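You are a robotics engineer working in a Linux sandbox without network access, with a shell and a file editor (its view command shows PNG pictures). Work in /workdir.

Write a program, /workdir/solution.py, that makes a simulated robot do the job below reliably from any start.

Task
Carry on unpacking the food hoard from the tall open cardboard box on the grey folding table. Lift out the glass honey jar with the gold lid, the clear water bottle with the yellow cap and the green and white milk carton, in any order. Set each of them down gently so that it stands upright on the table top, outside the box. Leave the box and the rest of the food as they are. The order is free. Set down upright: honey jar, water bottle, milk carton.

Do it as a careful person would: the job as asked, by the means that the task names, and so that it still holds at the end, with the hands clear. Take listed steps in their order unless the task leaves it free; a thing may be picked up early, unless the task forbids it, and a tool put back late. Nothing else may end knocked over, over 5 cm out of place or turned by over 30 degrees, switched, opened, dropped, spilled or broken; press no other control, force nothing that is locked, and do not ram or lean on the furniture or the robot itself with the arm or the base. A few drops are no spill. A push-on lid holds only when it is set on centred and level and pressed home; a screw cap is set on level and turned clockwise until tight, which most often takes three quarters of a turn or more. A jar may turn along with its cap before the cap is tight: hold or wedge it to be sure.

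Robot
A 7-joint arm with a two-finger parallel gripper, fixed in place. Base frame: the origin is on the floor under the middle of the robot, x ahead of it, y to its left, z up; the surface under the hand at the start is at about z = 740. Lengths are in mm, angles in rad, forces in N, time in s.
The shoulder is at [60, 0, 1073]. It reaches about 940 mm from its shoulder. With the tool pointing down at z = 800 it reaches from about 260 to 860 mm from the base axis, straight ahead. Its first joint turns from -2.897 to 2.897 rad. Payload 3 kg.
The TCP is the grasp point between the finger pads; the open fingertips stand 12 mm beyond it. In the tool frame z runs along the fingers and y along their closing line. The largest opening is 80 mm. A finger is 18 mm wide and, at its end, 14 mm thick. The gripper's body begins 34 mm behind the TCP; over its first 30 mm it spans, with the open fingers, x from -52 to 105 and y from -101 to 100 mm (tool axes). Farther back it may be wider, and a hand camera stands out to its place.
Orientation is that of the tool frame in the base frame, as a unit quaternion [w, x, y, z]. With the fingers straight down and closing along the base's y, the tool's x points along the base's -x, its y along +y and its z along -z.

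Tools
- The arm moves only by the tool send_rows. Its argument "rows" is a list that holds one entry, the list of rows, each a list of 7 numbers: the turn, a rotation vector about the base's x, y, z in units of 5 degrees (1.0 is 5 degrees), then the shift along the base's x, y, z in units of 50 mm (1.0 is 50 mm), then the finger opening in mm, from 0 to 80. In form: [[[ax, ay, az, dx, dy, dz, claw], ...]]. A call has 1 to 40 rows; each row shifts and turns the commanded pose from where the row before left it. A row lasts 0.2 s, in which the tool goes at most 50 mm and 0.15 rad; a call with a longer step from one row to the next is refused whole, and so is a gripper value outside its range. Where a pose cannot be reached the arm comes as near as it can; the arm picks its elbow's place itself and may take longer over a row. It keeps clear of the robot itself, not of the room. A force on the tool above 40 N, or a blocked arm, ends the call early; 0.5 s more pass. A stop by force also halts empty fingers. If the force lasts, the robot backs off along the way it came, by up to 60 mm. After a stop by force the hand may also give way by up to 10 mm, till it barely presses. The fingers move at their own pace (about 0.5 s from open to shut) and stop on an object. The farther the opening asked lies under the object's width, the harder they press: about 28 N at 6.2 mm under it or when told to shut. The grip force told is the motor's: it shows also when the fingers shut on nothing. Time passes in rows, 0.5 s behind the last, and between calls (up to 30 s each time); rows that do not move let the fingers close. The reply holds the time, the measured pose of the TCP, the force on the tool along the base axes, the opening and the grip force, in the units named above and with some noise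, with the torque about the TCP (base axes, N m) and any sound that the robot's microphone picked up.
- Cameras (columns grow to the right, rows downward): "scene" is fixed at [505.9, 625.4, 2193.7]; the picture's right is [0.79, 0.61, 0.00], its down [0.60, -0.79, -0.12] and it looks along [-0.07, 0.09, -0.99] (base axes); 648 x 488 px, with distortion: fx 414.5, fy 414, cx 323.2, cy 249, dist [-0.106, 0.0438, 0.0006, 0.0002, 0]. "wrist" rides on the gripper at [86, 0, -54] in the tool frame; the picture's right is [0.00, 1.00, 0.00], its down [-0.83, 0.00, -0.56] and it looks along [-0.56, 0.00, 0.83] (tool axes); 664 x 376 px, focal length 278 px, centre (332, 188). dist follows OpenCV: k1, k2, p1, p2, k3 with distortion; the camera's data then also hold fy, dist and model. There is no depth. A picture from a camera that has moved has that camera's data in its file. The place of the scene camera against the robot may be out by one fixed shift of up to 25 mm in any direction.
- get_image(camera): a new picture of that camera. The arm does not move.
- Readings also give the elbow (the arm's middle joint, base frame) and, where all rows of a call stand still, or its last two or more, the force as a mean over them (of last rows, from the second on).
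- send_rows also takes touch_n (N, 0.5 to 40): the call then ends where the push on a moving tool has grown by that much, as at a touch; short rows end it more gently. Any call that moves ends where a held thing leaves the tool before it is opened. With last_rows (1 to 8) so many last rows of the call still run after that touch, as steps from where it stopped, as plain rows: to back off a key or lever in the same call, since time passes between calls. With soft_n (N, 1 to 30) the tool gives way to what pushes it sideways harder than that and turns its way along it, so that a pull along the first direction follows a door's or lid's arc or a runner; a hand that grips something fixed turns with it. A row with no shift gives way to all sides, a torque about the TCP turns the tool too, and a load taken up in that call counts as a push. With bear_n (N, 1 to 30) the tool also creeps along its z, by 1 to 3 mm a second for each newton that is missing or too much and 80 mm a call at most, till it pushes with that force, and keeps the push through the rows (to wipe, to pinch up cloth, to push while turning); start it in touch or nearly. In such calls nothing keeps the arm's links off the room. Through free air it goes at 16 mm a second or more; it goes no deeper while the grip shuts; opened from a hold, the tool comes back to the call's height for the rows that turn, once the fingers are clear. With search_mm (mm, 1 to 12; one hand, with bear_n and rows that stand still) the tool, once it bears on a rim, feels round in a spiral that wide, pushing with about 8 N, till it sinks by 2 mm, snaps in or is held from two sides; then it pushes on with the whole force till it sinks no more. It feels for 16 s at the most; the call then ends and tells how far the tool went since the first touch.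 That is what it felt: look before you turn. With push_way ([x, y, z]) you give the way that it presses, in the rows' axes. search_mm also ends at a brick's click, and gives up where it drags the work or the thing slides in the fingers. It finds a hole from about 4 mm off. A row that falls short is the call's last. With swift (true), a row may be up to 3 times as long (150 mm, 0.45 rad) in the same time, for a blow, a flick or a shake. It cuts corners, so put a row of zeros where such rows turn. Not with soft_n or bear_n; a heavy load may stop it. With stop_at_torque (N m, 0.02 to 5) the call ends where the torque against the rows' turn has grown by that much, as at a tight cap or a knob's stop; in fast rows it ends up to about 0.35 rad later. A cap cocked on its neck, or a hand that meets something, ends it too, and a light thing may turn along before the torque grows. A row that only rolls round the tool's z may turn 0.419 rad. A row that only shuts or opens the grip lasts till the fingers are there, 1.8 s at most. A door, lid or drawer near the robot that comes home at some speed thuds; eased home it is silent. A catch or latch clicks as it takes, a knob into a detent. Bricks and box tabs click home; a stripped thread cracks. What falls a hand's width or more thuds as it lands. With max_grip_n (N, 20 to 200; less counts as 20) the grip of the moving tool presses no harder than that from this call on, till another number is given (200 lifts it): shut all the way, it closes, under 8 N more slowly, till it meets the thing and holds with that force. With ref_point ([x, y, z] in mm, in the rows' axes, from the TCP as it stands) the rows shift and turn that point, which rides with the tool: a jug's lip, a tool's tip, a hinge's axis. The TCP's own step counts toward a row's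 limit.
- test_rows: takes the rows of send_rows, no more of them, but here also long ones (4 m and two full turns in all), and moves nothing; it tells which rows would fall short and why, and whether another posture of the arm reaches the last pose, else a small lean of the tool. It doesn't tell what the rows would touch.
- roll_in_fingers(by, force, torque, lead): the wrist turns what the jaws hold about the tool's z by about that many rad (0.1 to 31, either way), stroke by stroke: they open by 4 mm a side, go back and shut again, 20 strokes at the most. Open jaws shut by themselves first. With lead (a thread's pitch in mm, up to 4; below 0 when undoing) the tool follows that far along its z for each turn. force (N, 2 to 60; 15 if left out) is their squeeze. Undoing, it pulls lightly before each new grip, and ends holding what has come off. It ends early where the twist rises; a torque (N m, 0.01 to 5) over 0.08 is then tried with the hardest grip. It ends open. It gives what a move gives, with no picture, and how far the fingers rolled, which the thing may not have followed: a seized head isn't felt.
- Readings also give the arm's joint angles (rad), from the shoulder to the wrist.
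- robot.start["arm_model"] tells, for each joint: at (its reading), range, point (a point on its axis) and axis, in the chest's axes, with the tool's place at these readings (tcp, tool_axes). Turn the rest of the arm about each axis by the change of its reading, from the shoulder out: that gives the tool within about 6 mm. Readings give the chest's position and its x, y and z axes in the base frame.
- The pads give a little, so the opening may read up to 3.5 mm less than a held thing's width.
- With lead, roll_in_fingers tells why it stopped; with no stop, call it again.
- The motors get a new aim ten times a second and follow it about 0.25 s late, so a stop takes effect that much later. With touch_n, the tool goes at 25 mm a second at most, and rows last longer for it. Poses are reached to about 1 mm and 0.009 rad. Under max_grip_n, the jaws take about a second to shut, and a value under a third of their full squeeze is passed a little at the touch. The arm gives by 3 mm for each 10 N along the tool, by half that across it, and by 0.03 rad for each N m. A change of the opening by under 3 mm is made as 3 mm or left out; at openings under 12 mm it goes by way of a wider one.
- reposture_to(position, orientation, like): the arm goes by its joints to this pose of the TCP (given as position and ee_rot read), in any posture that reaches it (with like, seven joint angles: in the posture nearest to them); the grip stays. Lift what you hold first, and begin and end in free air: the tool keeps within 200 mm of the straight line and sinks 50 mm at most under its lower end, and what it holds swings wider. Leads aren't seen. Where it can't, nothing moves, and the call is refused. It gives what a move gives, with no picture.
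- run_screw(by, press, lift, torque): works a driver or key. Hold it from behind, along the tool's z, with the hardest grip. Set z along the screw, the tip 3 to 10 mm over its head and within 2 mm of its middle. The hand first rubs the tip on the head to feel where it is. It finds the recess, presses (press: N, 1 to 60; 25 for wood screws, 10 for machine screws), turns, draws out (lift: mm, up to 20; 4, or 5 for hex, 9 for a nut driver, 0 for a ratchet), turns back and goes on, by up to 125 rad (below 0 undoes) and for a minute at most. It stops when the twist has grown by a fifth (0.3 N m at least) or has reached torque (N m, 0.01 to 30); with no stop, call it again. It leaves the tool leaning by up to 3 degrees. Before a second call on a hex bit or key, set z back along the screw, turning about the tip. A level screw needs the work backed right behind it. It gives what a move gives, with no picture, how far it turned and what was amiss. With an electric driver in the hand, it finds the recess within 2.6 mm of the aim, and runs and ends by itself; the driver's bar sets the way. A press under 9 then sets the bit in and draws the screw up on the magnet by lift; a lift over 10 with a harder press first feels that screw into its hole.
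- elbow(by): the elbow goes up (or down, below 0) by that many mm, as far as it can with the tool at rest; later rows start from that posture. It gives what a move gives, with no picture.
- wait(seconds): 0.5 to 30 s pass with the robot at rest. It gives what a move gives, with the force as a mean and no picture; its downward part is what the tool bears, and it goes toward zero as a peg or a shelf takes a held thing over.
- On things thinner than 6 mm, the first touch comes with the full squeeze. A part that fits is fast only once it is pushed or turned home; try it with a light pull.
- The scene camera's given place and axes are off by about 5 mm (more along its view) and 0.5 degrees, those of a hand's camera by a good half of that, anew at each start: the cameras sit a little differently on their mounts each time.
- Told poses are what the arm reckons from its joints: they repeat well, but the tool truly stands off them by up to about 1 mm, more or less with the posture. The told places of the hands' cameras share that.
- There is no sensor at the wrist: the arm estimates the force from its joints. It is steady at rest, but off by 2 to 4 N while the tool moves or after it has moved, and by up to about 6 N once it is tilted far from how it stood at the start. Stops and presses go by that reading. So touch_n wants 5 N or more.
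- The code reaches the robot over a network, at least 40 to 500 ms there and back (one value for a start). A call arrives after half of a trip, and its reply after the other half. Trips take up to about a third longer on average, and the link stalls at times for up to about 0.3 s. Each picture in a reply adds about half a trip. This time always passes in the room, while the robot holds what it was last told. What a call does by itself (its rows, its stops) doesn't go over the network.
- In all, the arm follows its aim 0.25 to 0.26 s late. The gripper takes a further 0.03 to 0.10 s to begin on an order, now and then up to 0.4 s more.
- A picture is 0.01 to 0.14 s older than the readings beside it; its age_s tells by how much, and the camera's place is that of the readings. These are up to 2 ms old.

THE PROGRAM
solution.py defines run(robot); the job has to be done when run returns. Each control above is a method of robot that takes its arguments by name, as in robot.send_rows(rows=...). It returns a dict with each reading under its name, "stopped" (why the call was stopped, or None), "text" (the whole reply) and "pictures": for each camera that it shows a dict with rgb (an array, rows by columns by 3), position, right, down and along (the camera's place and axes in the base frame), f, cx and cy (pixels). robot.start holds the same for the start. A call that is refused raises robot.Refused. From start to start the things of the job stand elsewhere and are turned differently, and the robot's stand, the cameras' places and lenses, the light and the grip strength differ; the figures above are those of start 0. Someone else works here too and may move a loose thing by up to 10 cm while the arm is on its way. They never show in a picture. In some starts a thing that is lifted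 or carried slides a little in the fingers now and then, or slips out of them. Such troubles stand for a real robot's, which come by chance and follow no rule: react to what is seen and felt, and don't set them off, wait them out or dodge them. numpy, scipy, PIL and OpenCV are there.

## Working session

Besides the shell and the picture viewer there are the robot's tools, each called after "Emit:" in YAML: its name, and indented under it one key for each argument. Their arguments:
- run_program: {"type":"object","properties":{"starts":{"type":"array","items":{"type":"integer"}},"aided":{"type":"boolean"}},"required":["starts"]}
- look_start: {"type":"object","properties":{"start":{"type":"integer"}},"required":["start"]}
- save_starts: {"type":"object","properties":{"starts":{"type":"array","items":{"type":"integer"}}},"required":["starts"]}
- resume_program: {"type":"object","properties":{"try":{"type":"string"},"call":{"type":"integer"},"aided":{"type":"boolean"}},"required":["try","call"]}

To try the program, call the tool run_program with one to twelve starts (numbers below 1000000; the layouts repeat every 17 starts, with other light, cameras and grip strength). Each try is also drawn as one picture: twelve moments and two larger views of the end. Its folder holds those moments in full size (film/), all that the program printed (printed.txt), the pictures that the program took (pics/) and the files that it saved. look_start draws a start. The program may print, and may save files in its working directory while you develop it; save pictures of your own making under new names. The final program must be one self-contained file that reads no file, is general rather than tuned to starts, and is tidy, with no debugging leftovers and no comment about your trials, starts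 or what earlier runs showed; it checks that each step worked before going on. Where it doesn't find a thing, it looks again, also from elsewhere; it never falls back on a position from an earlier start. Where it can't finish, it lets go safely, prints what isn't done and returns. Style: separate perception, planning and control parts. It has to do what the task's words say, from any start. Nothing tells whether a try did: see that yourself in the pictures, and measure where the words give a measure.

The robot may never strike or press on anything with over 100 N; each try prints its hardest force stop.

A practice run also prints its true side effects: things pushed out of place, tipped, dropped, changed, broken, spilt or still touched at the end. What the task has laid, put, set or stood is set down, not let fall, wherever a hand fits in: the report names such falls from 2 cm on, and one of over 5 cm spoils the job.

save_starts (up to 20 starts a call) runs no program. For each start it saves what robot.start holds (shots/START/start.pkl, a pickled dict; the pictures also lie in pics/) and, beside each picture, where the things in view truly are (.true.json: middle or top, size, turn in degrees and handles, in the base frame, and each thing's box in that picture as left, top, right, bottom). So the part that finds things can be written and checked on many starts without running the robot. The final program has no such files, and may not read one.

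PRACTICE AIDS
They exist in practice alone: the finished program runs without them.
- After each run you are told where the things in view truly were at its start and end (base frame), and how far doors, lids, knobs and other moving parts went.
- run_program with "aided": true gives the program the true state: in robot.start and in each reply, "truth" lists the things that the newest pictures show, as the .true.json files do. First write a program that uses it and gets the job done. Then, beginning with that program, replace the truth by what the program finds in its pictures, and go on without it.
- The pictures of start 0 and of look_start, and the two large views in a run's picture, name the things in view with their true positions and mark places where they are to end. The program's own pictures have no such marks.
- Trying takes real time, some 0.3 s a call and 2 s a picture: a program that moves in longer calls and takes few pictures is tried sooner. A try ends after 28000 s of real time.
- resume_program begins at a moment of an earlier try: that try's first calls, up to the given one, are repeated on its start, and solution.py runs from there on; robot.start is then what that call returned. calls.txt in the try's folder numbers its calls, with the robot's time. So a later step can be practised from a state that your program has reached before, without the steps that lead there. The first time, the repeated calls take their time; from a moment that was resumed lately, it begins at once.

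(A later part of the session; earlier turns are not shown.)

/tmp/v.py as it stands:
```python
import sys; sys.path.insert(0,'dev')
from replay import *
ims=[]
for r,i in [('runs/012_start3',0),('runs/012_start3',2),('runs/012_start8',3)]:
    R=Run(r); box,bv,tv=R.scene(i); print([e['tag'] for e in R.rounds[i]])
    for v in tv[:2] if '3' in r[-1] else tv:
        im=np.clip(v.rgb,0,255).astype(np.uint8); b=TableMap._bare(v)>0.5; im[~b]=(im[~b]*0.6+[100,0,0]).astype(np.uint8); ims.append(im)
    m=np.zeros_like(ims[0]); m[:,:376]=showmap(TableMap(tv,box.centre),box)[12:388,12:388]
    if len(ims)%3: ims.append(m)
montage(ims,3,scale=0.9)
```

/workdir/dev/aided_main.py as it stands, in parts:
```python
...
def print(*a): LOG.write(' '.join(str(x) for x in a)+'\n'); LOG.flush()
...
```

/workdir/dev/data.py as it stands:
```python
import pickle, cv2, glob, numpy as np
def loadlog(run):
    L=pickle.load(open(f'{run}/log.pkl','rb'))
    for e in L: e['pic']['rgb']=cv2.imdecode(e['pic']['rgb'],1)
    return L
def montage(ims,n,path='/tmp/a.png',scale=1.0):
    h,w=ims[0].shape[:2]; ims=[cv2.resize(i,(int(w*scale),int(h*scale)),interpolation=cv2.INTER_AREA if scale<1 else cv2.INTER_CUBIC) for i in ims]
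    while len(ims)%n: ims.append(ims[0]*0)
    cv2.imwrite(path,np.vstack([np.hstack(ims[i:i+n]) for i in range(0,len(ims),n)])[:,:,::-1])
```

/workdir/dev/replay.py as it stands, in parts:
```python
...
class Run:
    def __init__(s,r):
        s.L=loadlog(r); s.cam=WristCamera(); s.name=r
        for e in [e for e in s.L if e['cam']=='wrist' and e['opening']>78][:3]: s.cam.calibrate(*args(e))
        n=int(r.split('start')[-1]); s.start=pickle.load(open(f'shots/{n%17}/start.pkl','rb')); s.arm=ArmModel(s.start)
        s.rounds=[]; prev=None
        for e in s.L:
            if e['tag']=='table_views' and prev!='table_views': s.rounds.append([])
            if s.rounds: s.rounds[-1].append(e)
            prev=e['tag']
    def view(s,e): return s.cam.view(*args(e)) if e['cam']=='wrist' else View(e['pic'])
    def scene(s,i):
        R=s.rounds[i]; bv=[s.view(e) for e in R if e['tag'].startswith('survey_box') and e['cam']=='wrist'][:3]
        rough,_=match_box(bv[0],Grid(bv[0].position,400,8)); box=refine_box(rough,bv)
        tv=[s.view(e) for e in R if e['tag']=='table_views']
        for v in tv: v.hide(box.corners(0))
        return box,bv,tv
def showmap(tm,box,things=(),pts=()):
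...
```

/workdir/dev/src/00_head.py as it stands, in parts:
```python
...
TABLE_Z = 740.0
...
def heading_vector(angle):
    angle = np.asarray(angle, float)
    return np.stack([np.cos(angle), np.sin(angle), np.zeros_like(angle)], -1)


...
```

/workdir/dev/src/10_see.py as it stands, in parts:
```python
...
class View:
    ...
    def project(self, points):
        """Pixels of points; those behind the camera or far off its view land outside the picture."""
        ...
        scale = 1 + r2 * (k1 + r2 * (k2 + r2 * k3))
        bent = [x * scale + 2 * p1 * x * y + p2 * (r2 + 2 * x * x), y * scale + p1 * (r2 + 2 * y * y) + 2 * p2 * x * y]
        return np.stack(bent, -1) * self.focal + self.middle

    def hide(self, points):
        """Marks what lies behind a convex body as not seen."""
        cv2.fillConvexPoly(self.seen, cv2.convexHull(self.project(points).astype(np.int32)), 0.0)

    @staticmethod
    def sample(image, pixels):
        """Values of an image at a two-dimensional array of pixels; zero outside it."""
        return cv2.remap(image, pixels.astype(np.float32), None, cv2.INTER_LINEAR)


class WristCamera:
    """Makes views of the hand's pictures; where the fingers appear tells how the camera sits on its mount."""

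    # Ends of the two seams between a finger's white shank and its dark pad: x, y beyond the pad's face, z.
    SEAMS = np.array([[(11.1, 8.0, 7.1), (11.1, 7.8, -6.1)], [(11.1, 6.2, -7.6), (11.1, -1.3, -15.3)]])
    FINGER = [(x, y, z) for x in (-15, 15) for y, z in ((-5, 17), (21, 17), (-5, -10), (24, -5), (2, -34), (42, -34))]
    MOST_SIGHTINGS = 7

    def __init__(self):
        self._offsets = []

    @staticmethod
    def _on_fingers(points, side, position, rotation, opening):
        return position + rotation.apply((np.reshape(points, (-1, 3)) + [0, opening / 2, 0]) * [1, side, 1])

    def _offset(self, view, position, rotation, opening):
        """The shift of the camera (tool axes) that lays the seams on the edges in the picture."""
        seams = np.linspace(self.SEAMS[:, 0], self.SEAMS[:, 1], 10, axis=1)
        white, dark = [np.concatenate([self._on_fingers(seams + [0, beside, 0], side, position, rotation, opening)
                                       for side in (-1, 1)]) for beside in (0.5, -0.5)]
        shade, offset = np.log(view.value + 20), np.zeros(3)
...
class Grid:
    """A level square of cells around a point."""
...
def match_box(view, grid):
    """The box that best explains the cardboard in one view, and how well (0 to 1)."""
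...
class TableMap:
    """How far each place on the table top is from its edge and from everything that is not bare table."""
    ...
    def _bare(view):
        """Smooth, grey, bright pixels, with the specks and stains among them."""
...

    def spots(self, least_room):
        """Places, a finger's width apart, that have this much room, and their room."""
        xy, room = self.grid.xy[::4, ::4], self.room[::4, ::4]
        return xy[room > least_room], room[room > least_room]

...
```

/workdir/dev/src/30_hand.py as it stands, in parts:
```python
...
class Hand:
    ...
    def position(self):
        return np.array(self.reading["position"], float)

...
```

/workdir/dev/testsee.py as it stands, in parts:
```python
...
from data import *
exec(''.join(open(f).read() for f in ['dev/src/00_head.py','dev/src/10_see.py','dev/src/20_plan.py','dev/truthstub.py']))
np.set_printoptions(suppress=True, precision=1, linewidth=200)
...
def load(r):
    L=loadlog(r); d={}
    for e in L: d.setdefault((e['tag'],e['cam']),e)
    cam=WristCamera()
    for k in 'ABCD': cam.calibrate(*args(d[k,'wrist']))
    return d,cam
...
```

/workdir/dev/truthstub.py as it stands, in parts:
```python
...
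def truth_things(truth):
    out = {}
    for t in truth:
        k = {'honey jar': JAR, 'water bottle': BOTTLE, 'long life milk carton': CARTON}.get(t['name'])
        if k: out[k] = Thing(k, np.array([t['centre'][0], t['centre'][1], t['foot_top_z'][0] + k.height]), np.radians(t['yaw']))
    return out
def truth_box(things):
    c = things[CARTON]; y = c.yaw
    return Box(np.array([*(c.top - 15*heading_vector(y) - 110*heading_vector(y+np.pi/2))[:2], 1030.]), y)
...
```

View /tmp/a.png

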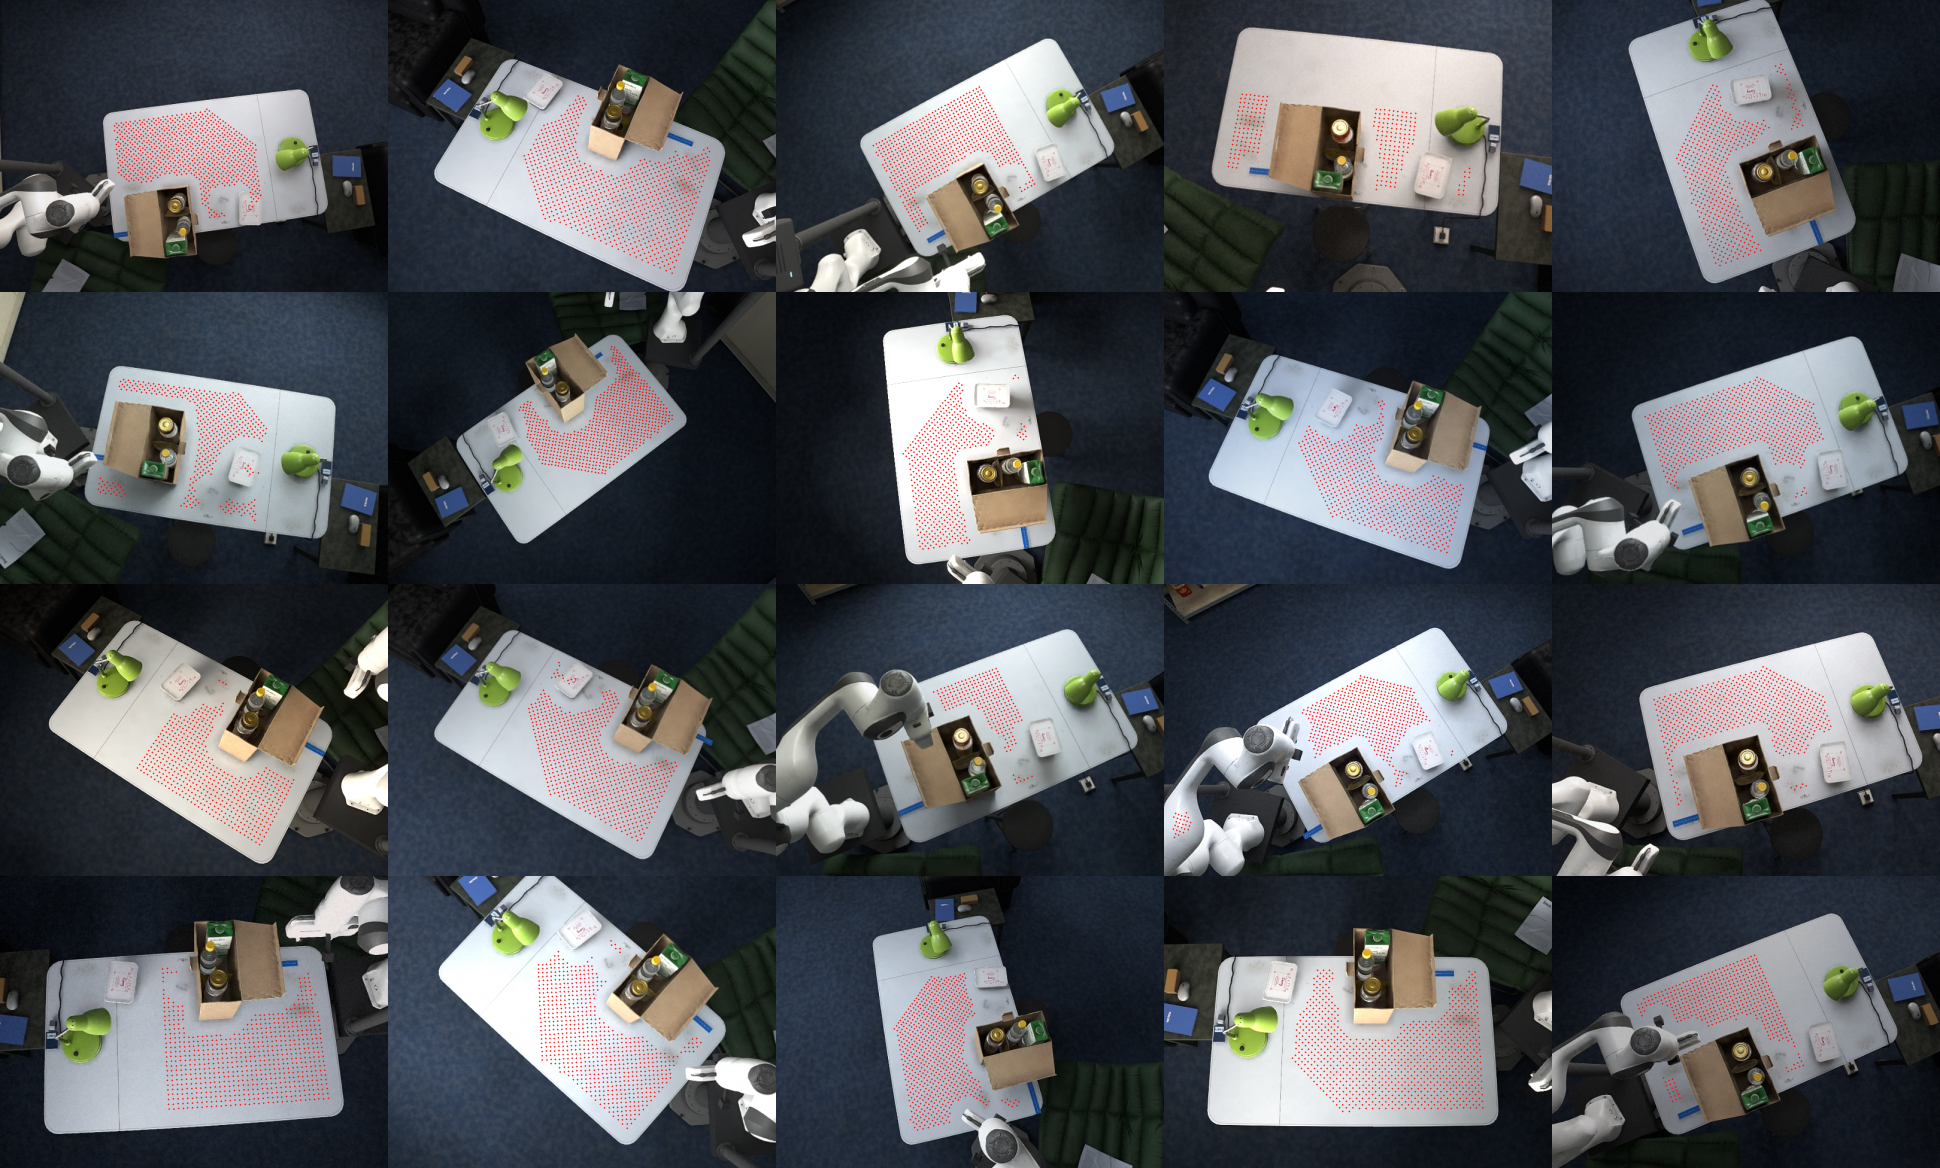

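```bash
cd /workdir; python - <<'E'
s=open('dev/replay.py').read()
s=s.replace("s.L=loadlog(r); s.cam","s.L=loadlog(r)\n        for e in s.L: e['tag']=e['tag'].removeprefix('survey/')\n        s.cam")
open('dev/replay.py','w').write(s)
E
rm /tmp/a.png; python /tmp/v.py
```

```text
['table_views', 'table_views', 'survey_box', 'survey_box/box_views', 'survey_box/box_views', 'take/still_there/still_there']
['table_views', 'table_views', 'survey_box', 'survey_box/box_views', 'survey_box/box_views']Traceback (most recent call last):
  File "/tmp/v.py", line 5, in <module>
    R=Run(r); box,bv,tv=R.scene(i); print([e['tag'] for e in R.rounds[i]])
                        ~~~~~~~^^^
  File "/workdir/dev/replay.py", line 25, in scene
    for v in tv: v.hide(box.corners(0))
                        ^^^^^^^^^^^
AttributeError: 'NoneType' object has no attribute 'corners'
```

View /tmp/a.png

```text
The path /tmp/a.png does not exist. Please provide a valid path.
```

```bash
cd /workdir; cat > /tmp/v.py <<'E'
import sys; sys.path.insert(0,'dev')
from replay import *
ims=[]
for r,i in [('runs/012_start3',0),('runs/012_start3',2)]:
    R=Run(r); box,bv,tv=R.scene(i)
    for v in tv[:2]:
        im=np.clip(v.rgb,0,255).astype(np.uint8); b=TableMap._bare(v)>0.5; im[~b]=(im[~b]*0.6+[100,0,0]).astype(np.uint8); ims.append(im)
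    m=np.zeros_like(ims[0]); m[:,:376]=showmap(TableMap(tv,box.centre),box)[12:388,12:388]
    ims.append(m)
R=Run('runs/012_start8'); print([(e['tag'],e['cam']) for e in R.rounds[3]])
tb=truth_box(truth_things([t for e in R.L[:4] for t in e['truth']])); print(tb)
for e in R.rounds[3]:
    if e['tag']=='survey_box':
        v=R.view(e); b,sc=match_box(v,Grid(tb.centre,400,8)); print(e['cam'],b,sc)
        if e['cam']=='wrist' and len(ims)<9: ims+= [e['pic']['rgb'],np.dstack([v.card*255]*3).astype(np.uint8)]
montage(ims[:9],3,scale=0.9)
E
python /tmp/v.py
```

```text
[('table_views', 'wrist'), ('table_views', 'wrist'), ('table_views', 'wrist'), ('survey_box', 'wrist'), ('survey_box/box_guesses', 'scene'), ('survey_box', 'wrist'), ('survey_box/box_guesses', 'wrist'), ('survey_box/box_guesses', 'scene'), ('survey_box', 'wrist'), ('survey_box/box_views', 'wrist'), ('survey_box/box_views', 'wrist'), ('look_again/table_views', 'wrist'), ('look_again/table_views', 'wrist'), ('look_again/table_views', 'wrist'), ('look_again/table_views', 'wrist'), ('look_again/box_views', 'wrist'), ('look_again/box_views', 'wrist'), ('look_again/box_views', 'wrist'), ('look_again/box_views', 'wrist')]
Box(centre=array([ 487.8,  502.4, 1030. ]), lid_heading=np.float64(-2.356194490192345))
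wrist Box(centre=array([ 559.8,  486.4, 1030. ]), lid_heading=np.float64(3.4557519189487724)) 0.36143583
wrist Box(centre=array([ 559.8,  486.4, 1030. ]), lid_heading=np.float64(3.4557519189487724)) 0.32729098
wrist Box(centre=array([ 511.8,  534.4, 1030. ]), lid_heading=np.float64(3.9793506945470716)) 0.48836097
```

View /tmp/a.png

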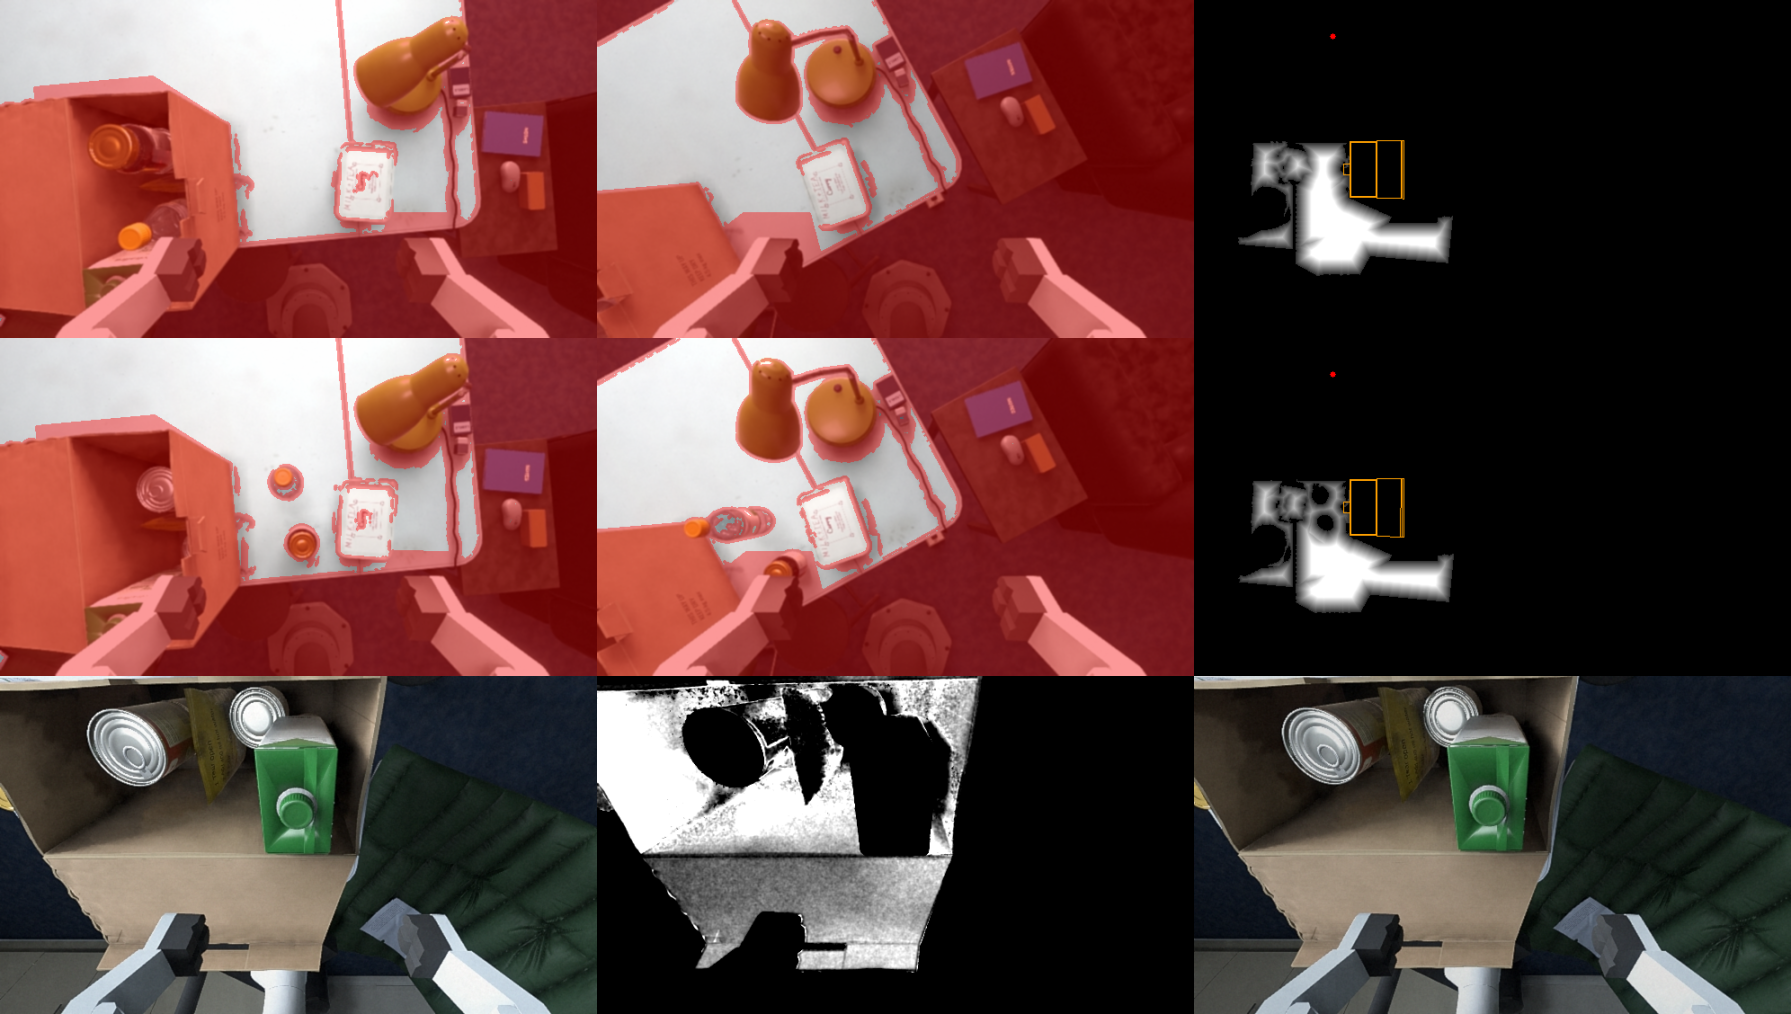

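```bash
cd /workdir; tail -45 runs/012_start8/calls.txt | cut -c1-220; tail -30 runs/012_start8/log.txt | cut -c1-220; python - <<'E'
import sys; sys.path.insert(0,'dev')
from replay import *
R=Run('runs/012_start8')
for e in R.rounds[2][-2:]+R.rounds[3]: print(e['n'],e['tag'],e['position'],np.round(e['ee_rot'],2).tolist(),e['joints'])
E
```

```text
69 147.4 s send_rows
70 152.3 s send_rows
71 153.6 s send_rows
72 155.1 s send_rows
73 156.4 s send_rows
74 158.5 s send_rows
75 160.1 s send_rows
76 161.6 s send_rows
77 163.5 s send_rows
78 164.8 s send_rows
79 165.0 s get_image
80 166.1 s send_rows
81 166.3 s get_image
82 167.3 s send_rows
83 167.5 s get_image
84 168.7 s send_rows
85 168.9 s get_image
86 169.7 s get_image
87 171.4 s send_rows
88 171.6 s get_image
89 173.2 s send_rows
90 173.4 s get_image
91 174.2 s get_image
92 175.9 s send_rows
93 176.1 s get_image
94 178.8 s send_rows
95 179.0 s get_image
96 181.0 s send_rows
97 181.3 s get_image
98 183.4 s send_rows
99 183.6 s get_image
100 184.8 s send_rows
101 184.9 s get_image
102 186.4 s send_rows
103 186.6 s get_image
104 187.7 s send_rows
105 187.9 s get_image
106 189.6 s send_rows
107 189.8 s get_image
108 191.9 s send_rows
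109 192.1 s get_image
110 194.0 s send_rows
111 194.2 s get_image
112 196.3 s send_rows
113 196.5 s get_image
  28 deliver rows t58 [148.6, 722.9, 871.2] o 68.4 g 30.1 F [-1.1, -0.9, -4.0]  jar rel [ -2   0 -23] foot 800 tilt 0 
  29 deliver/lower rows t66 [148.4, 722.9, 811.1] o 68.4 g 30.0 F [-0.9, 0.0, -2.1]  jar rel [ -1   0 -23] foot 740 tilt 0 stopped in row 35: the force on the tool changed by as much as was ask
  30 let_go rows t68 [148.0, 722.6, 811.0] o 80.0 g 0.0 F [-0.5, 0.7, 0.7]  jar rel [ -1   0 -23] foot 740 tilt 0 
  31 let_go rows t70 [148.0, 721.9, 881.0] o 80.0 g 0.0 F [-0.9, 0.1, -0.5]  jar rel [ -1   1 -93] foot 740 tilt 0 
SURVEY t88 ('in', ['bot [1.2 0.4 0.5]', 'car [ 0.9 -0.1  0.2]'], 'out', ['jar [ 1.2  1.4 -4.1]'], 3)
HANDLE water bottle [ 535.   491.2 1050.4] h 0 lean 5 open 42.0 short 0.0 rim False place [287.9 763.  937. ] merit 46
  44 take rows t93 [535.8, 491.2, 1120.4] o 42.0 g 0.1 F [-0.4, 0.0, -1.0]  bot rel [  -2    0 -160] foot 853 tilt 0 
  46 take rows t95 [535.1, 491.7, 1098.2] o 42.0 g 0.1 F [0.2, 0.2, 1.3]  bot rel [  -1   -1 -138] foot 853 tilt 0 
  47 take rows t100 [535.3, 491.2, 1049.6] o 42.0 g 0.0 F [-1.4, 0.8, 0.4]  bot rel [ -1   0 -90] foot 853 tilt 0 
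  48 take rows t101 [535.3, 491.2, 1049.8] o 26.8 g 29.9 F [-1.5, 0.9, 0.5]  bot rel [  0   0 -90] foot 853 tilt 0 
  49 lift rows t103 [535.2, 491.6, 1061.3] o 25.8 g 30.2 F [-0.3, 1.2, -5.7]  bot rel [  0   0 -90] foot 864 tilt 1 
  50 lift rows t106 [535.5, 491.2, 1262.1] o 25.9 g 30.0 F [-0.3, 0.7, -6.0]  bot rel [  0   2 -91] foot 1064 tilt 2 
  51 deliver rows t112 [288.9, 763.7, 997.3] o 26.0 g 29.7 F [-1.0, -0.3, -4.7]  bot rel [  0   1 -91] foot 799 tilt 1 
  52 deliver/lower rows t119 [288.8, 764.0, 937.8] o 26.0 g 30.2 F [-1.3, 0.4, -2.9]  bot rel [  0   1 -91] foot 740 tilt 1 stopped in row 34: the force on the tool changed by as much as was ask
  53 let_go rows t121 [288.7, 764.0, 937.8] o 42.0 g 0.7 F [-1.2, 0.2, -0.6]  bot rel [ -5   7 -91] foot 740 tilt 0 
  54 let_go rows t122 [288.4, 763.8, 1008.3] o 42.0 g 0.1 F [0.3, 0.0, -1.9]  bot rel [  -6    8 -162] foot 740 tilt 0 
SURVEY t141 ('in', ['car [ 0.7 -0.5 -0.4]'], 'out', ['jar [ 1.2  1.1 -4.9]', 'bot [ 2.6  0.4 -3. ]'], 3)
HANDLE milk carton [ 555.7  413.5 1042.6] h 5 lean 0 open 80.0 short 14.0 rim True place [ 27.9 602.9 930. ] merit 39
  67 take rows t146 [555.9, 413.2, 1112.0] o 80.0 g 0.1 F [-0.2, 0.7, 0.2]  car rel [  -1    1 -157] foot 853 tilt 0 
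  69 take rows t147 [555.6, 413.4, 1090.2] o 80.0 g 0.0 F [0.0, -0.1, 0.4]  car rel [  -1    1 -135] foot 853 tilt 0 
  70 take rows t152 [556.5, 413.0, 1041.9] o 80.0 g 0.2 F [0.3, 0.2, 2.0]  car rel [ -2   1 -87] foot 853 tilt 0 stopped in row 21: the force on the tool changed by as much as was ask
  71 take rows t154 [555.4, 413.5, 1042.9] o 80.0 g 0.0 F [0.6, -0.1, 0.0]  car rel [  0   0 -88] foot 853 tilt 0 
  72 take rows t155 [556.0, 413.3, 1043.2] o 59.2 g 30.2 F [-0.5, 0.9, -0.2]  car rel [ -1   1 -88] foot 853 tilt 0 
  73 ease rows t156 [555.9, 413.3, 1043.5] o 59.2 g 29.9 F [0.5, 0.6, -5.2]  car rel [  0   1 -88] foot 854 tilt 0 
  74 ease rows t158 [545.5, 424.2, 1045.1] o 59.2 g 30.3 F [-0.8, -0.5, -4.7]  car rel [  0   1 -88] foot 855 tilt 0 
  75 ease rows t160 [545.7, 423.7, 1043.0] o 59.2 g 29.7 F [-0.6, 0.2, -3.5]  car rel [  0   1 -88] foot 853 tilt 0 
  76 let_go rows t162 [545.7, 423.7, 1043.0] o 80.0 g 0.0 F [-0.7, 0.2, -0.1]  car rel [ -1   1 -88] foot 853 tilt 0 
  77 let_go rows t164 [545.5, 423.4, 1113.7] o 80.0 g 0.1 F [-0.6, 0.1, -0.9]  car rel [   0    2 -159] foot 853 tilt 0 
SURVEY t196 ('in', ['car [1.2 0.  0.6]'], 'out', ['jar [ 2.   1.9 -1. ]'], 3)
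END t 196.3
66 survey_box/box_views [524.9, 408.2, 1187.0] [-0.1, 0.9, 0.34, 0.27] [2.049, -0.365, -1.232, 2.084, -0.606, 0.641, -2.735]
68 take/still_there/still_there [555.9, 413.2, 1112.0] [0.0, 0.92, 0.38, -0.0] [2.838, -0.719, -1.766, 1.552, -0.709, 1.459, -2.815]
79 table_views [546.9, 422.6, 1157.9] [-0.0, 0.92, 0.38, 0.0] [2.857, -0.864, -1.569, 1.442, -0.869, 1.646, -2.733]
81 table_views [547.3, 421.4, 1161.8] [-0.0, 0.93, 0.38, 0.0] [2.857, -0.859, -1.567, 1.435, -0.866, 1.653, -2.73]
83 table_views [547.8, 421.1, 1165.9] [-0.0, 0.93, 0.38, 0.0] [2.862, -0.857, -1.567, 1.421, -0.862, 1.662, -2.733]
85 survey_box [548.4, 420.5, 1170.4] [-0.01, 0.93, 0.38, 0.01] [2.855, -0.853, -1.56, 1.419, -0.862, 1.658, -2.737]
86 survey_box/box_guesses [548.4, 420.5, 1170.4] [-0.01, 0.93, 0.38, 0.01] [2.855, -0.853, -1.56, 1.419, -0.862, 1.658, -2.737]
88 survey_box [549.0, 418.9, 1173.9] [-0.01, 0.93, 0.38, 0.01] [2.855, -0.85, -1.559, 1.414, -0.859, 1.665, -2.74]
90 survey_box/box_guesses [549.3, 418.9, 1178.2] [-0.0, 0.93, 0.37, 0.01] [2.861, -0.843, -1.56, 1.405, -0.86, 1.672, -2.735]
91 survey_box/box_guesses [549.3, 418.9, 1178.2] [-0.0, 0.93, 0.37, 0.01] [2.861, -0.843, -1.56, 1.405, -0.86, 1.672, -2.735]
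93 survey_box [549.5, 416.9, 1188.1] [-0.01, 0.93, 0.37, 0.01] [2.854, -0.819, -1.566, 1.395, -0.836, 1.669, -2.749]
95 survey_box/box_views [541.0, 449.6, 1187.0] [-0.11, 0.89, 0.35, 0.27] [2.517, -0.82, -1.398, 1.885, -1.162, 0.988, -2.478]
97 survey_box/box_views [416.9, 565.7, 1186.9] [-0.14, 0.84, 0.46, 0.26] [2.806, -0.798, -1.438, 1.852, -1.14, 0.967, -2.498]
99 look_again/table_views [372.7, 595.0, 1189.6] [-0.15, 0.82, 0.5, 0.25] [2.857, -0.431, -1.613, 1.883, -0.7, 0.709, -2.707]
101 look_again/table_views [369.8, 596.2, 1190.5] [-0.15, 0.82, 0.5, 0.25] [2.861, -0.428, -1.613, 1.881, -0.698, 0.71, -2.702]
103 look_again/table_views [370.0, 596.1, 1190.5] [-0.15, 0.82, 0.5, 0.25] [2.861, -0.428, -1.613, 1.881, -0.698, 0.71, -2.702]
105 look_again/table_views [369.0, 597.0, 1190.6] [-0.15, 0.82, 0.5, 0.25] [2.861, -0.438, -1.606, 1.88, -0.716, 0.717, -2.691]
107 look_again/box_views [395.9, 531.5, 1187.1] [-0.14, 0.84, 0.46, 0.26] [2.482, -0.457, -1.335, 2.042, -0.75, 0.691, -2.658]
109 look_again/box_views [512.1, 407.8, 1187.3] [-0.11, 0.89, 0.34, 0.27] [2.136, -0.538, -1.243, 2.094, -0.833, 0.737, -2.599]
111 look_again/box_views [439.9, 337.6, 1187.8] [-0.1, 0.89, 0.34, 0.28] [1.791, -0.773, -0.894, 2.379, -0.953, 0.848, -2.492]
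113 look_again/box_views [324.4, 457.9, 1187.0] [-0.14, 0.83, 0.48, 0.25] [2.082, -0.651, -0.901, 2.334, -0.84, 0.764, -2.564]
```

```bash
cd /workdir; python - <<'E'
import sys; sys.path.insert(0,'dev')
from replay import *
import json
for r in sorted(glob.glob('runs/01[12]_*')):
    L=pickle.load(open(r+'/log.pkl','rb'))
    print(r,' '.join(('*' if 'take' in e['tag'] else '')+'%.1f'%e['joints'][2] for e in L[:34] if e['cam']=='wrist'))
L=pickle.load(open('runs/012_start8/log.pkl','rb'))
for e in L[:16]: print(e['tag'],e['position'],e['joints'])
s=pickle.load(open('shots/8/start.pkl','rb')); print(s['joint angles'],s['arm_model'])
E
```

```text
runs/011_start0 -0.5 -0.6 -0.5 -0.5 -0.3 -0.1 -0.5 -0.7 -0.5 *-0.7 -0.5 -0.3 -0.1 -0.6 -0.7 -0.6 *-0.6 -0.6 -0.4 -0.2 -0.6 -0.9 -0.7 *-0.7 -0.2 -0.5 -0.7 -0.7 -0.9 -0.7 -0.8 -1.0
runs/012_start1 -0.1 -0.1 -0.0 0.0 0.2 0.2 0.3 -0.1 -0.1 -0.0 *0.0 -0.0 0.1 0.2 0.3 -0.1 -0.1 -0.0 *-0.1 0.4 0.3 0.2 0.1 0.0 0.0 0.1 *0.1 0.4 0.6 0.6 0.8 0.5
runs/012_start10 -0.3 -0.3 -0.5 -0.4 -0.2 -0.0 -0.3 -0.3 -0.5 *-0.4 -0.0 -0.2 -0.4 -0.3 -0.3 -0.5 *-0.5 -0.4 -0.2 -0.0 -0.3 -0.4 -0.5 *-0.6 -0.5 -0.3 -0.1 -0.4 -0.4 -0.6 *-0.7 -0.1
runs/012_start13 -0.4 -0.6 -0.4 -0.5 -0.2 -0.0 -0.4 -0.5 -0.3 *-0.4 -0.3 -0.0 0.1 -0.3 -0.4 -0.3 *-0.5 -0.2 -0.4 -0.6 -0.6 -0.8 -0.6 *-0.9 -0.7 -0.5 -0.3 -0.7 -0.9 -0.7 *-0.9 -0.7
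runs/012_start3 -0.7 -0.7 -0.6 -0.8 -0.9 -0.7 -0.7 -0.7 *-0.6 -0.2 -0.4 -0.1 -0.1 -0.1 *-0.1 -0.2 -0.4 -0.1 -0.1 -0.1
runs/012_start5 -0.1 -0.1 -0.2 -0.2 -0.1 0.1 -0.2 -0.1 -0.2 *-0.2 0.1 -0.1 -0.3 -0.2 -0.1 -0.2 *-0.1 0.1 -0.1 -0.3 -0.1 -0.1 -0.2 0.1 0.2 *-0.1 -0.1 0.1 0.2 -0.0 0.0 -0.1
runs/012_start8 -0.6 -0.7 -0.8 -0.7 -0.6 -0.3 -0.7 -0.8 -0.9 *-0.8 -0.6 -1.0 -0.9 -0.8 -1.1 -1.1 *-1.0 -0.9 -0.9 -0.6 -0.9 -1.2 -1.2 *-1.8 -1.6 -1.6 -1.6 -1.6 -1.6 -1.6
survey/survey_box/box_guesses [195.3, 329.2, 1270.9] [1.105, -0.607, 0.052, 2.136, 0.03, 1.613, 1.148]
survey/survey_box [430.5, 431.0, 1286.5] [1.585, -0.37, -0.618, 2.039, -0.346, 0.834, -2.906]
survey/survey_box/box_views [396.8, 519.2, 1187.2] [1.689, -0.143, -0.674, 2.115, -0.168, 0.548, -3.025]
survey/survey_box/box_views [523.9, 408.9, 1186.3] [1.571, -0.166, -0.82, 2.117, -0.236, 0.548, -2.979]
survey [523.9, 408.9, 1186.3] [1.571, -0.166, -0.82, 2.117, -0.236, 0.548, -2.979]
survey/table_views [567.2, 616.8, 1286.6] [1.281, 0.614, -0.689, 0.963, 0.473, 1.084, -3.311]
survey/table_views [189.6, 615.7, 1287.0] [1.995, -0.133, -0.595, 1.857, -0.113, 0.801, -3.068]
survey/table_views [-27.6, 541.7, 1287.4] [2.128, -0.379, -0.335, 2.103, -0.211, 0.81, -2.993]
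survey/survey_box [425.3, 435.5, 1286.9] [1.667, -0.391, -0.675, 2.039, -0.386, 0.838, -2.889]
survey/survey_box/box_views [397.6, 519.3, 1187.2] [1.777, -0.15, -0.759, 2.11, -0.199, 0.553, -3.004]
survey/survey_box/box_views [524.9, 408.0, 1187.2] [1.67, -0.185, -0.916, 2.11, -0.267, 0.56, -2.958]
take/still_there/still_there [438.7, 560.5, 1104.2] [1.562, 0.494, -0.761, 1.442, 0.342, 1.342, -2.808]
survey/table_views [-28.7, 541.8, 1288.8] [2.489, -0.45, -0.623, 2.086, -0.422, 0.86, -2.852]
survey/table_views [190.5, 615.4, 1287.2] [2.431, -0.208, -0.981, 1.854, -0.265, 0.817, -2.974]
survey/table_views [566.9, 617.8, 1286.3] [1.381, 0.691, -0.923, 0.941, 0.672, 1.136, -3.374]
survey/survey_box [425.4, 435.9, 1288.1] [1.894, -0.475, -0.836, 2.021, -0.552, 0.894, -2.775]
[1.105, -0.607, 0.052, 2.136, 0.03, 1.613, 1.148] {'at': [1.1041, -0.60737, 0.05166, 2.13558, 0.0295, 1.61286, 1.14825], 'range': [[-2.86234, 2.86234], [-1.72788, 1.72788], [-2.86234, 2.86234], [0.10472, 3.03687], [-2.86234, 2.86234], [-0.57596, 3.12414], [-3.64774, 2.07694]], 'point': [[60.0, 0.0, 0.0], [60.0, 0.0, 0.0], [-21.2, -161.1, 259.5], [5.5, -98.7, 306.5], [159.4, 248.9, 405.0], [159.4, 248.9, 405.0], [195.5, 329.2, 298.0]], 'axis': [[0.0, 0.0, 1.0], [-0.8931, 0.45, 0.0], [-0.2568, -0.5097, 0.8211], [-0.9109, 0.4115, -0.0294], [0.4102, 0.911, 0.042], [-0.9118, 0.4106, 0.0001], [-0.0001, 0.0001, -1.0]], 'slides': [False, False, False, False, False, False, False], 'tcp': [195.5, 329.2, 198.0], 'tool_axes': [[-1.0, 0.0005, 0.0001], [0.0005, 1.0, 0.0001], [-0.0001, 0.0001, -1.0]]}
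```

```bash
cd /workdir; grep -A22 "HANDLE honey" runs/012_start3/log.txt | sed -n 7,18p | cut -c1-170; cat > /tmp/v.py <<'E'
import sys; sys.path.insert(0,'dev')
from replay import *
ims=[]
for r in sorted(glob.glob('runs/01[12]_*')):
    R=Run(r); box,bv,tv=R.scene(0)
    tray=box.centre-370*heading_vector(box.lid_heading)+50*heading_vector(box.lid_heading+np.pi/2); tray[2]=760
    vs=sorted(tv,key=lambda v:np.linalg.norm(v.position-tray))[:2]
    for v in vs:
        c=v.project(tray); M=np.array([[1.3,0,130-1.3*c[0]],[0,1.3,130-1.3*c[1]]]); W=lambda im:cv2.warpAffine(im,M,(260,260),flags=cv2.INTER_LINEAR)
        shade=np.log(cv2.GaussianBlur(v.value,(0,0),0.8)+10); g=np.hypot(cv2.Sobel(shade,-1,1,0),cv2.Sobel(shade,-1,0,1))/8
        red=(v.rgb[...,0]-v.rgb[...,1])/(v.value+40); red=red-cv2.medianBlur(np.clip(red*500+128,0,255).astype(np.uint8),31).astype(np.float32)/500+128/500
        ims+= [W(np.clip(v.rgb,0,255).astype(np.uint8)),W(np.clip(np.dstack([red/0.05*255,g/0.025*255,g/0.025*255]),0,255).astype(np.uint8))]
montage(ims[:28],7*1+1,scale=0.9)
E
python /tmp/v.py
```

```text
  25 lift rows t44 [223.7, -813.0, 1147.0] o 58.1 g 38.5 F [-1.4, -0.6, -6.2]  jar rel [  1   1 -42] foot 1057 tilt 0 
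  26 deliver rows t49 [-131.2, -719.2, 895.1] o 58.1 g 38.8 F [1.2, 5.2, 21.2]  jar rel [  1   0 -41] foot 806 tilt 0 
  27 deliver rows t55 [224.2, -810.8, 1130.6] o 58.1 g 38.6 F [-0.8, 0.0, -5.8]  jar rel [  1   1 -42] foot 1040 tilt 1 
  28 deliver rows t60 [-11.0, -677.6, 878.7] o 58.1 g 38.9 F [-1.5, -0.1, -4.3]  jar rel [  1   1 -42] foot 789 tilt 1 
  29 deliver/lower rows t67 [-10.8, -678.2, 829.7] o 58.1 g 38.8 F [-1.0, -0.8, -2.1]  jar rel [  1   0 -42] foot 740 tilt 1 stopped in row 29: the force on the tool chan
  30 deliver/lower rows t68 [-10.7, -677.9, 829.6] o 58.1 g 38.5 F [-1.5, -0.4, -1.7]  jar rel [  1   1 -42] foot 740 tilt 0 stopped in row 5: the force on the tool chang
  31 let_go rows t70 [-10.8, -677.9, 829.6] o 79.9 g 0.0 F [-1.7, -1.2, 0.2]  jar rel [  1   1 -42] foot 740 tilt 0 
  32 let_go rows t72 [-11.4, -678.1, 899.2] o 79.9 g 0.1 F [-1.5, -0.9, -1.4]  jar rel [   1    1 -111] foot 740 tilt 0 
SURVEY t86 ('in', ['bot [-1.9 -2.2  1.4]', 'car [-1.4 -0.1  1. ]'], 'out', ['jar [-2.  -2.6 -1.4]'], 2)
HANDLE water bottle [ 203.  -696.7 1051.3] h 0 lean 10 open 55.0 short 0.0 rim False place [ -30.9 -797.9  937. ] merit 35
  43 take rows t91 [203.5, -697.0, 1122.4] o 55.0 g 0.0 F [-3.0, 0.5, 0.1]  bot rel [   2    2 -162] foot 853 tilt 0 
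  45 take rows t92 [203.2, -696.8, 1098.6] o 55.0 g 0.1 F [-1.3, -0.2, -0.1]  bot rel [   2    2 -139] foot 853 tilt 0 
```

View /tmp/a.png

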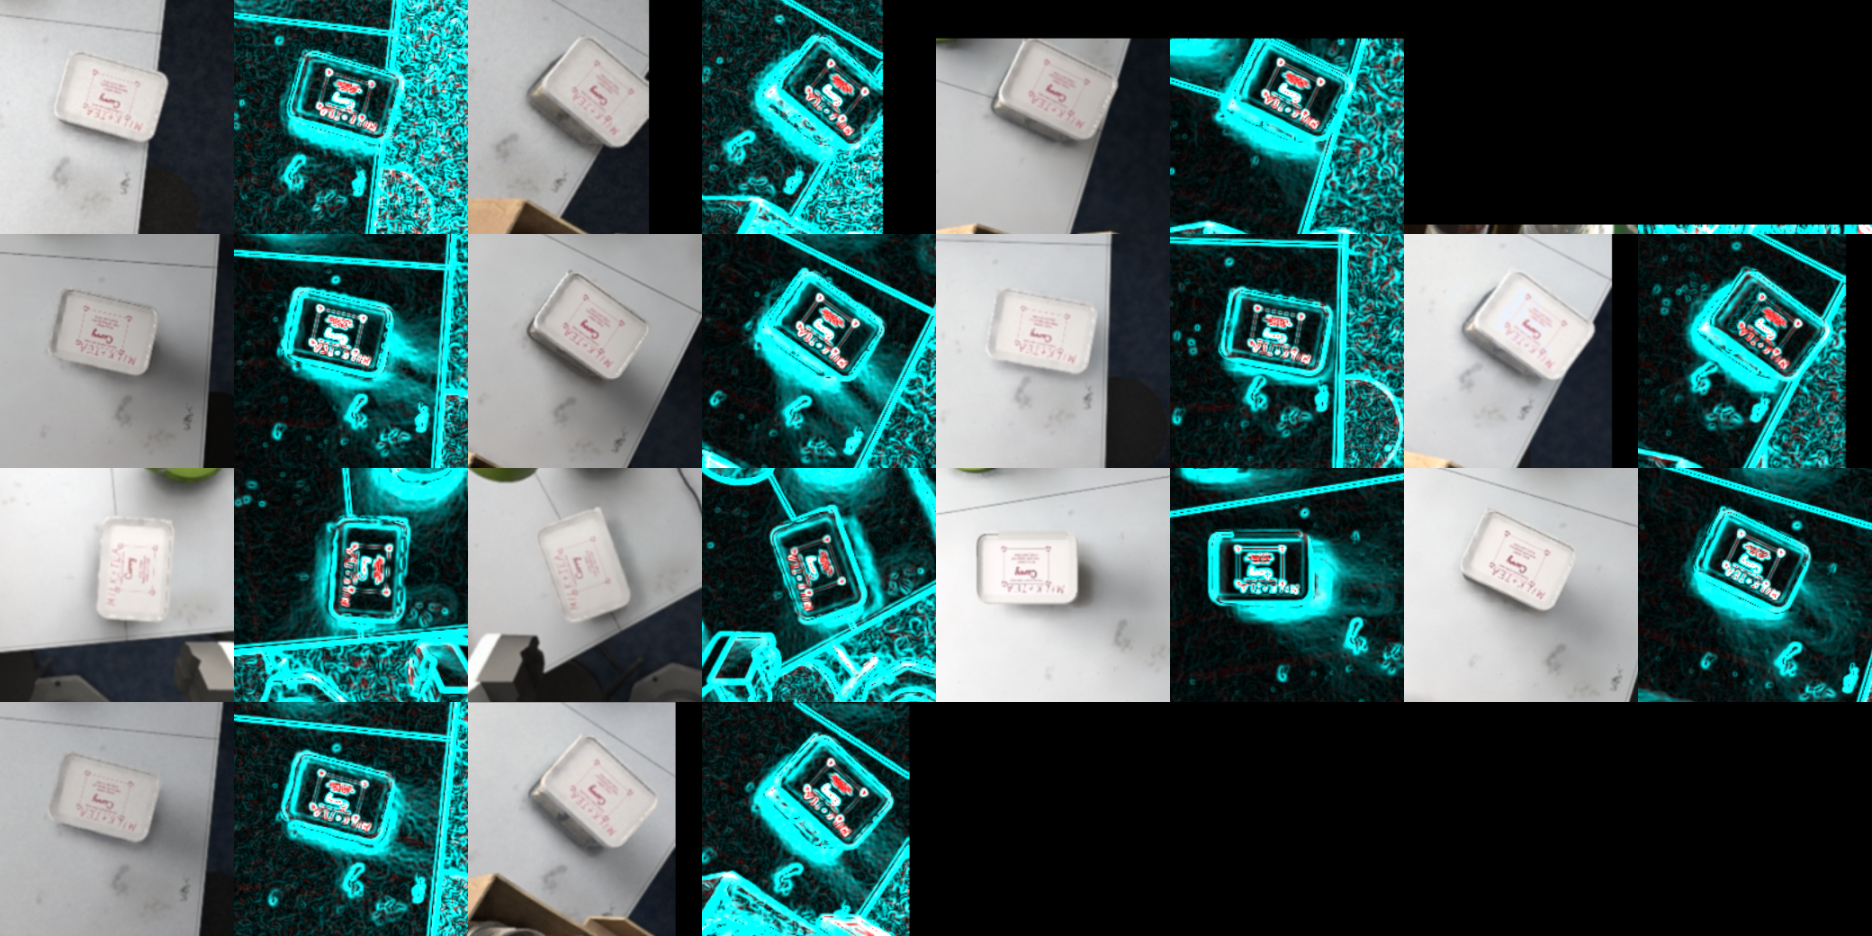

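```bash
cd /workdir; python - <<'E'
s=open('dev/src/10_see.py').read()
old=s[s.index('    @staticmethod\n    def _bare(view):'):s.index('    def spots(self')]
new='''    @staticmethod
    def _bare(view):
        """Smooth, grey, bright pixels, with the specks and stains among them."""
        grey = (view.saturation < 0.2) & (view.seen > 0)
        if not (grey & (view.value > 60)).any():
            return np.zeros_like(view.seen)
        grey &= view.value > 0.42 * np.percentile(view.value[grey & (view.value > 60)], 70)
        pixel_size = (view.position[2] - TABLE_Z) / view.focal[0]

        shade = np.log(cv2.GaussianBlur(view.value, (0, 0), 0.8) + 10)
        slope = np.hypot(cv2.Sobel(shade, -1, 1, 0), cv2.Sobel(shade, -1, 0, 1)) / 8
        flaws, count = ndimage.label(ndimage.binary_dilation((slope > 0.019) | ~grey))
        sizes = np.array([0] + [max(part.stop - part.start for part in flaw) for flaw in ndimage.find_objects(flaws)])
        coloured = np.bincount(flaws[(view.saturation > 0.25) | (view.seen == 0)], minlength=count + 1) > 0
        harmless = (sizes * pixel_size < 60.0) & ~coloured
        harmless[0] = True

        # Red print on a pale ground is the lid of a white pack, whose own edges may be too faint to see.
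        red, green, blue = view.rgb.transpose(2, 0, 1)
        redness = (red - green - np.maximum(green - blue, 0)) / (view.value + 40)
        pale = cv2.erode(((view.saturation < 0.35) & (view.value > 60)).astype(np.uint8), np.ones((7, 7))) > 0
        ink = pale & (cv2.GaussianBlur(redness, (0, 0), 1.0) - cv2.blur(redness, (25, 25)) > 0.022)
        printed = ndimage.distance_transform_edt(~ink) * pixel_size < 38.0 if ink.any() else ink
        return (harmless[flaws] & ~printed).astype(np.float32)

'''
s=s.replace(old,new)
open('dev/src/10_see.py','w').write(s)
E
cat > /tmp/v.py <<'E'
import sys; sys.path.insert(0,'dev')
from replay import *
ims=[]
def tint(v):
    im=np.clip(v.rgb,0,255).astype(np.uint8); b=TableMap._bare(v)>0.5; im[~b]=(im[~b]*0.6+[100,0,0]).astype(np.uint8); return im
for r in sorted(glob.glob('runs/01[12]_*')):
    R=Run(r); box,bv,tv=R.scene(0)
    ims+=[tint(v) for v in (tv*2)[:3]]+[cv2.resize(tint(R.view(R.L[0])),(664,376))]
montage(ims,4,scale=0.62)
for e in Run('runs/012_start3').L:
    for t in e['truth']:
        if 'lamp' in t['name']: print(t)
    if any('lamp' in t['name'] for t in e['truth']): break
E
python /tmp/v.py
```

```text
{'name': 'lamp shade', 'centre': [-214.0, -923.0, 979.0], 'handles': [[-235.0, -929.0, 1007.0]], 'moves': 'turns', 'axis': [0.0, 1.0, 0.0], 'pivot': [-257.0, -936.0, 986.0], 'now': 0.0, 'shut_open': [-50.0, 40.0]}
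```

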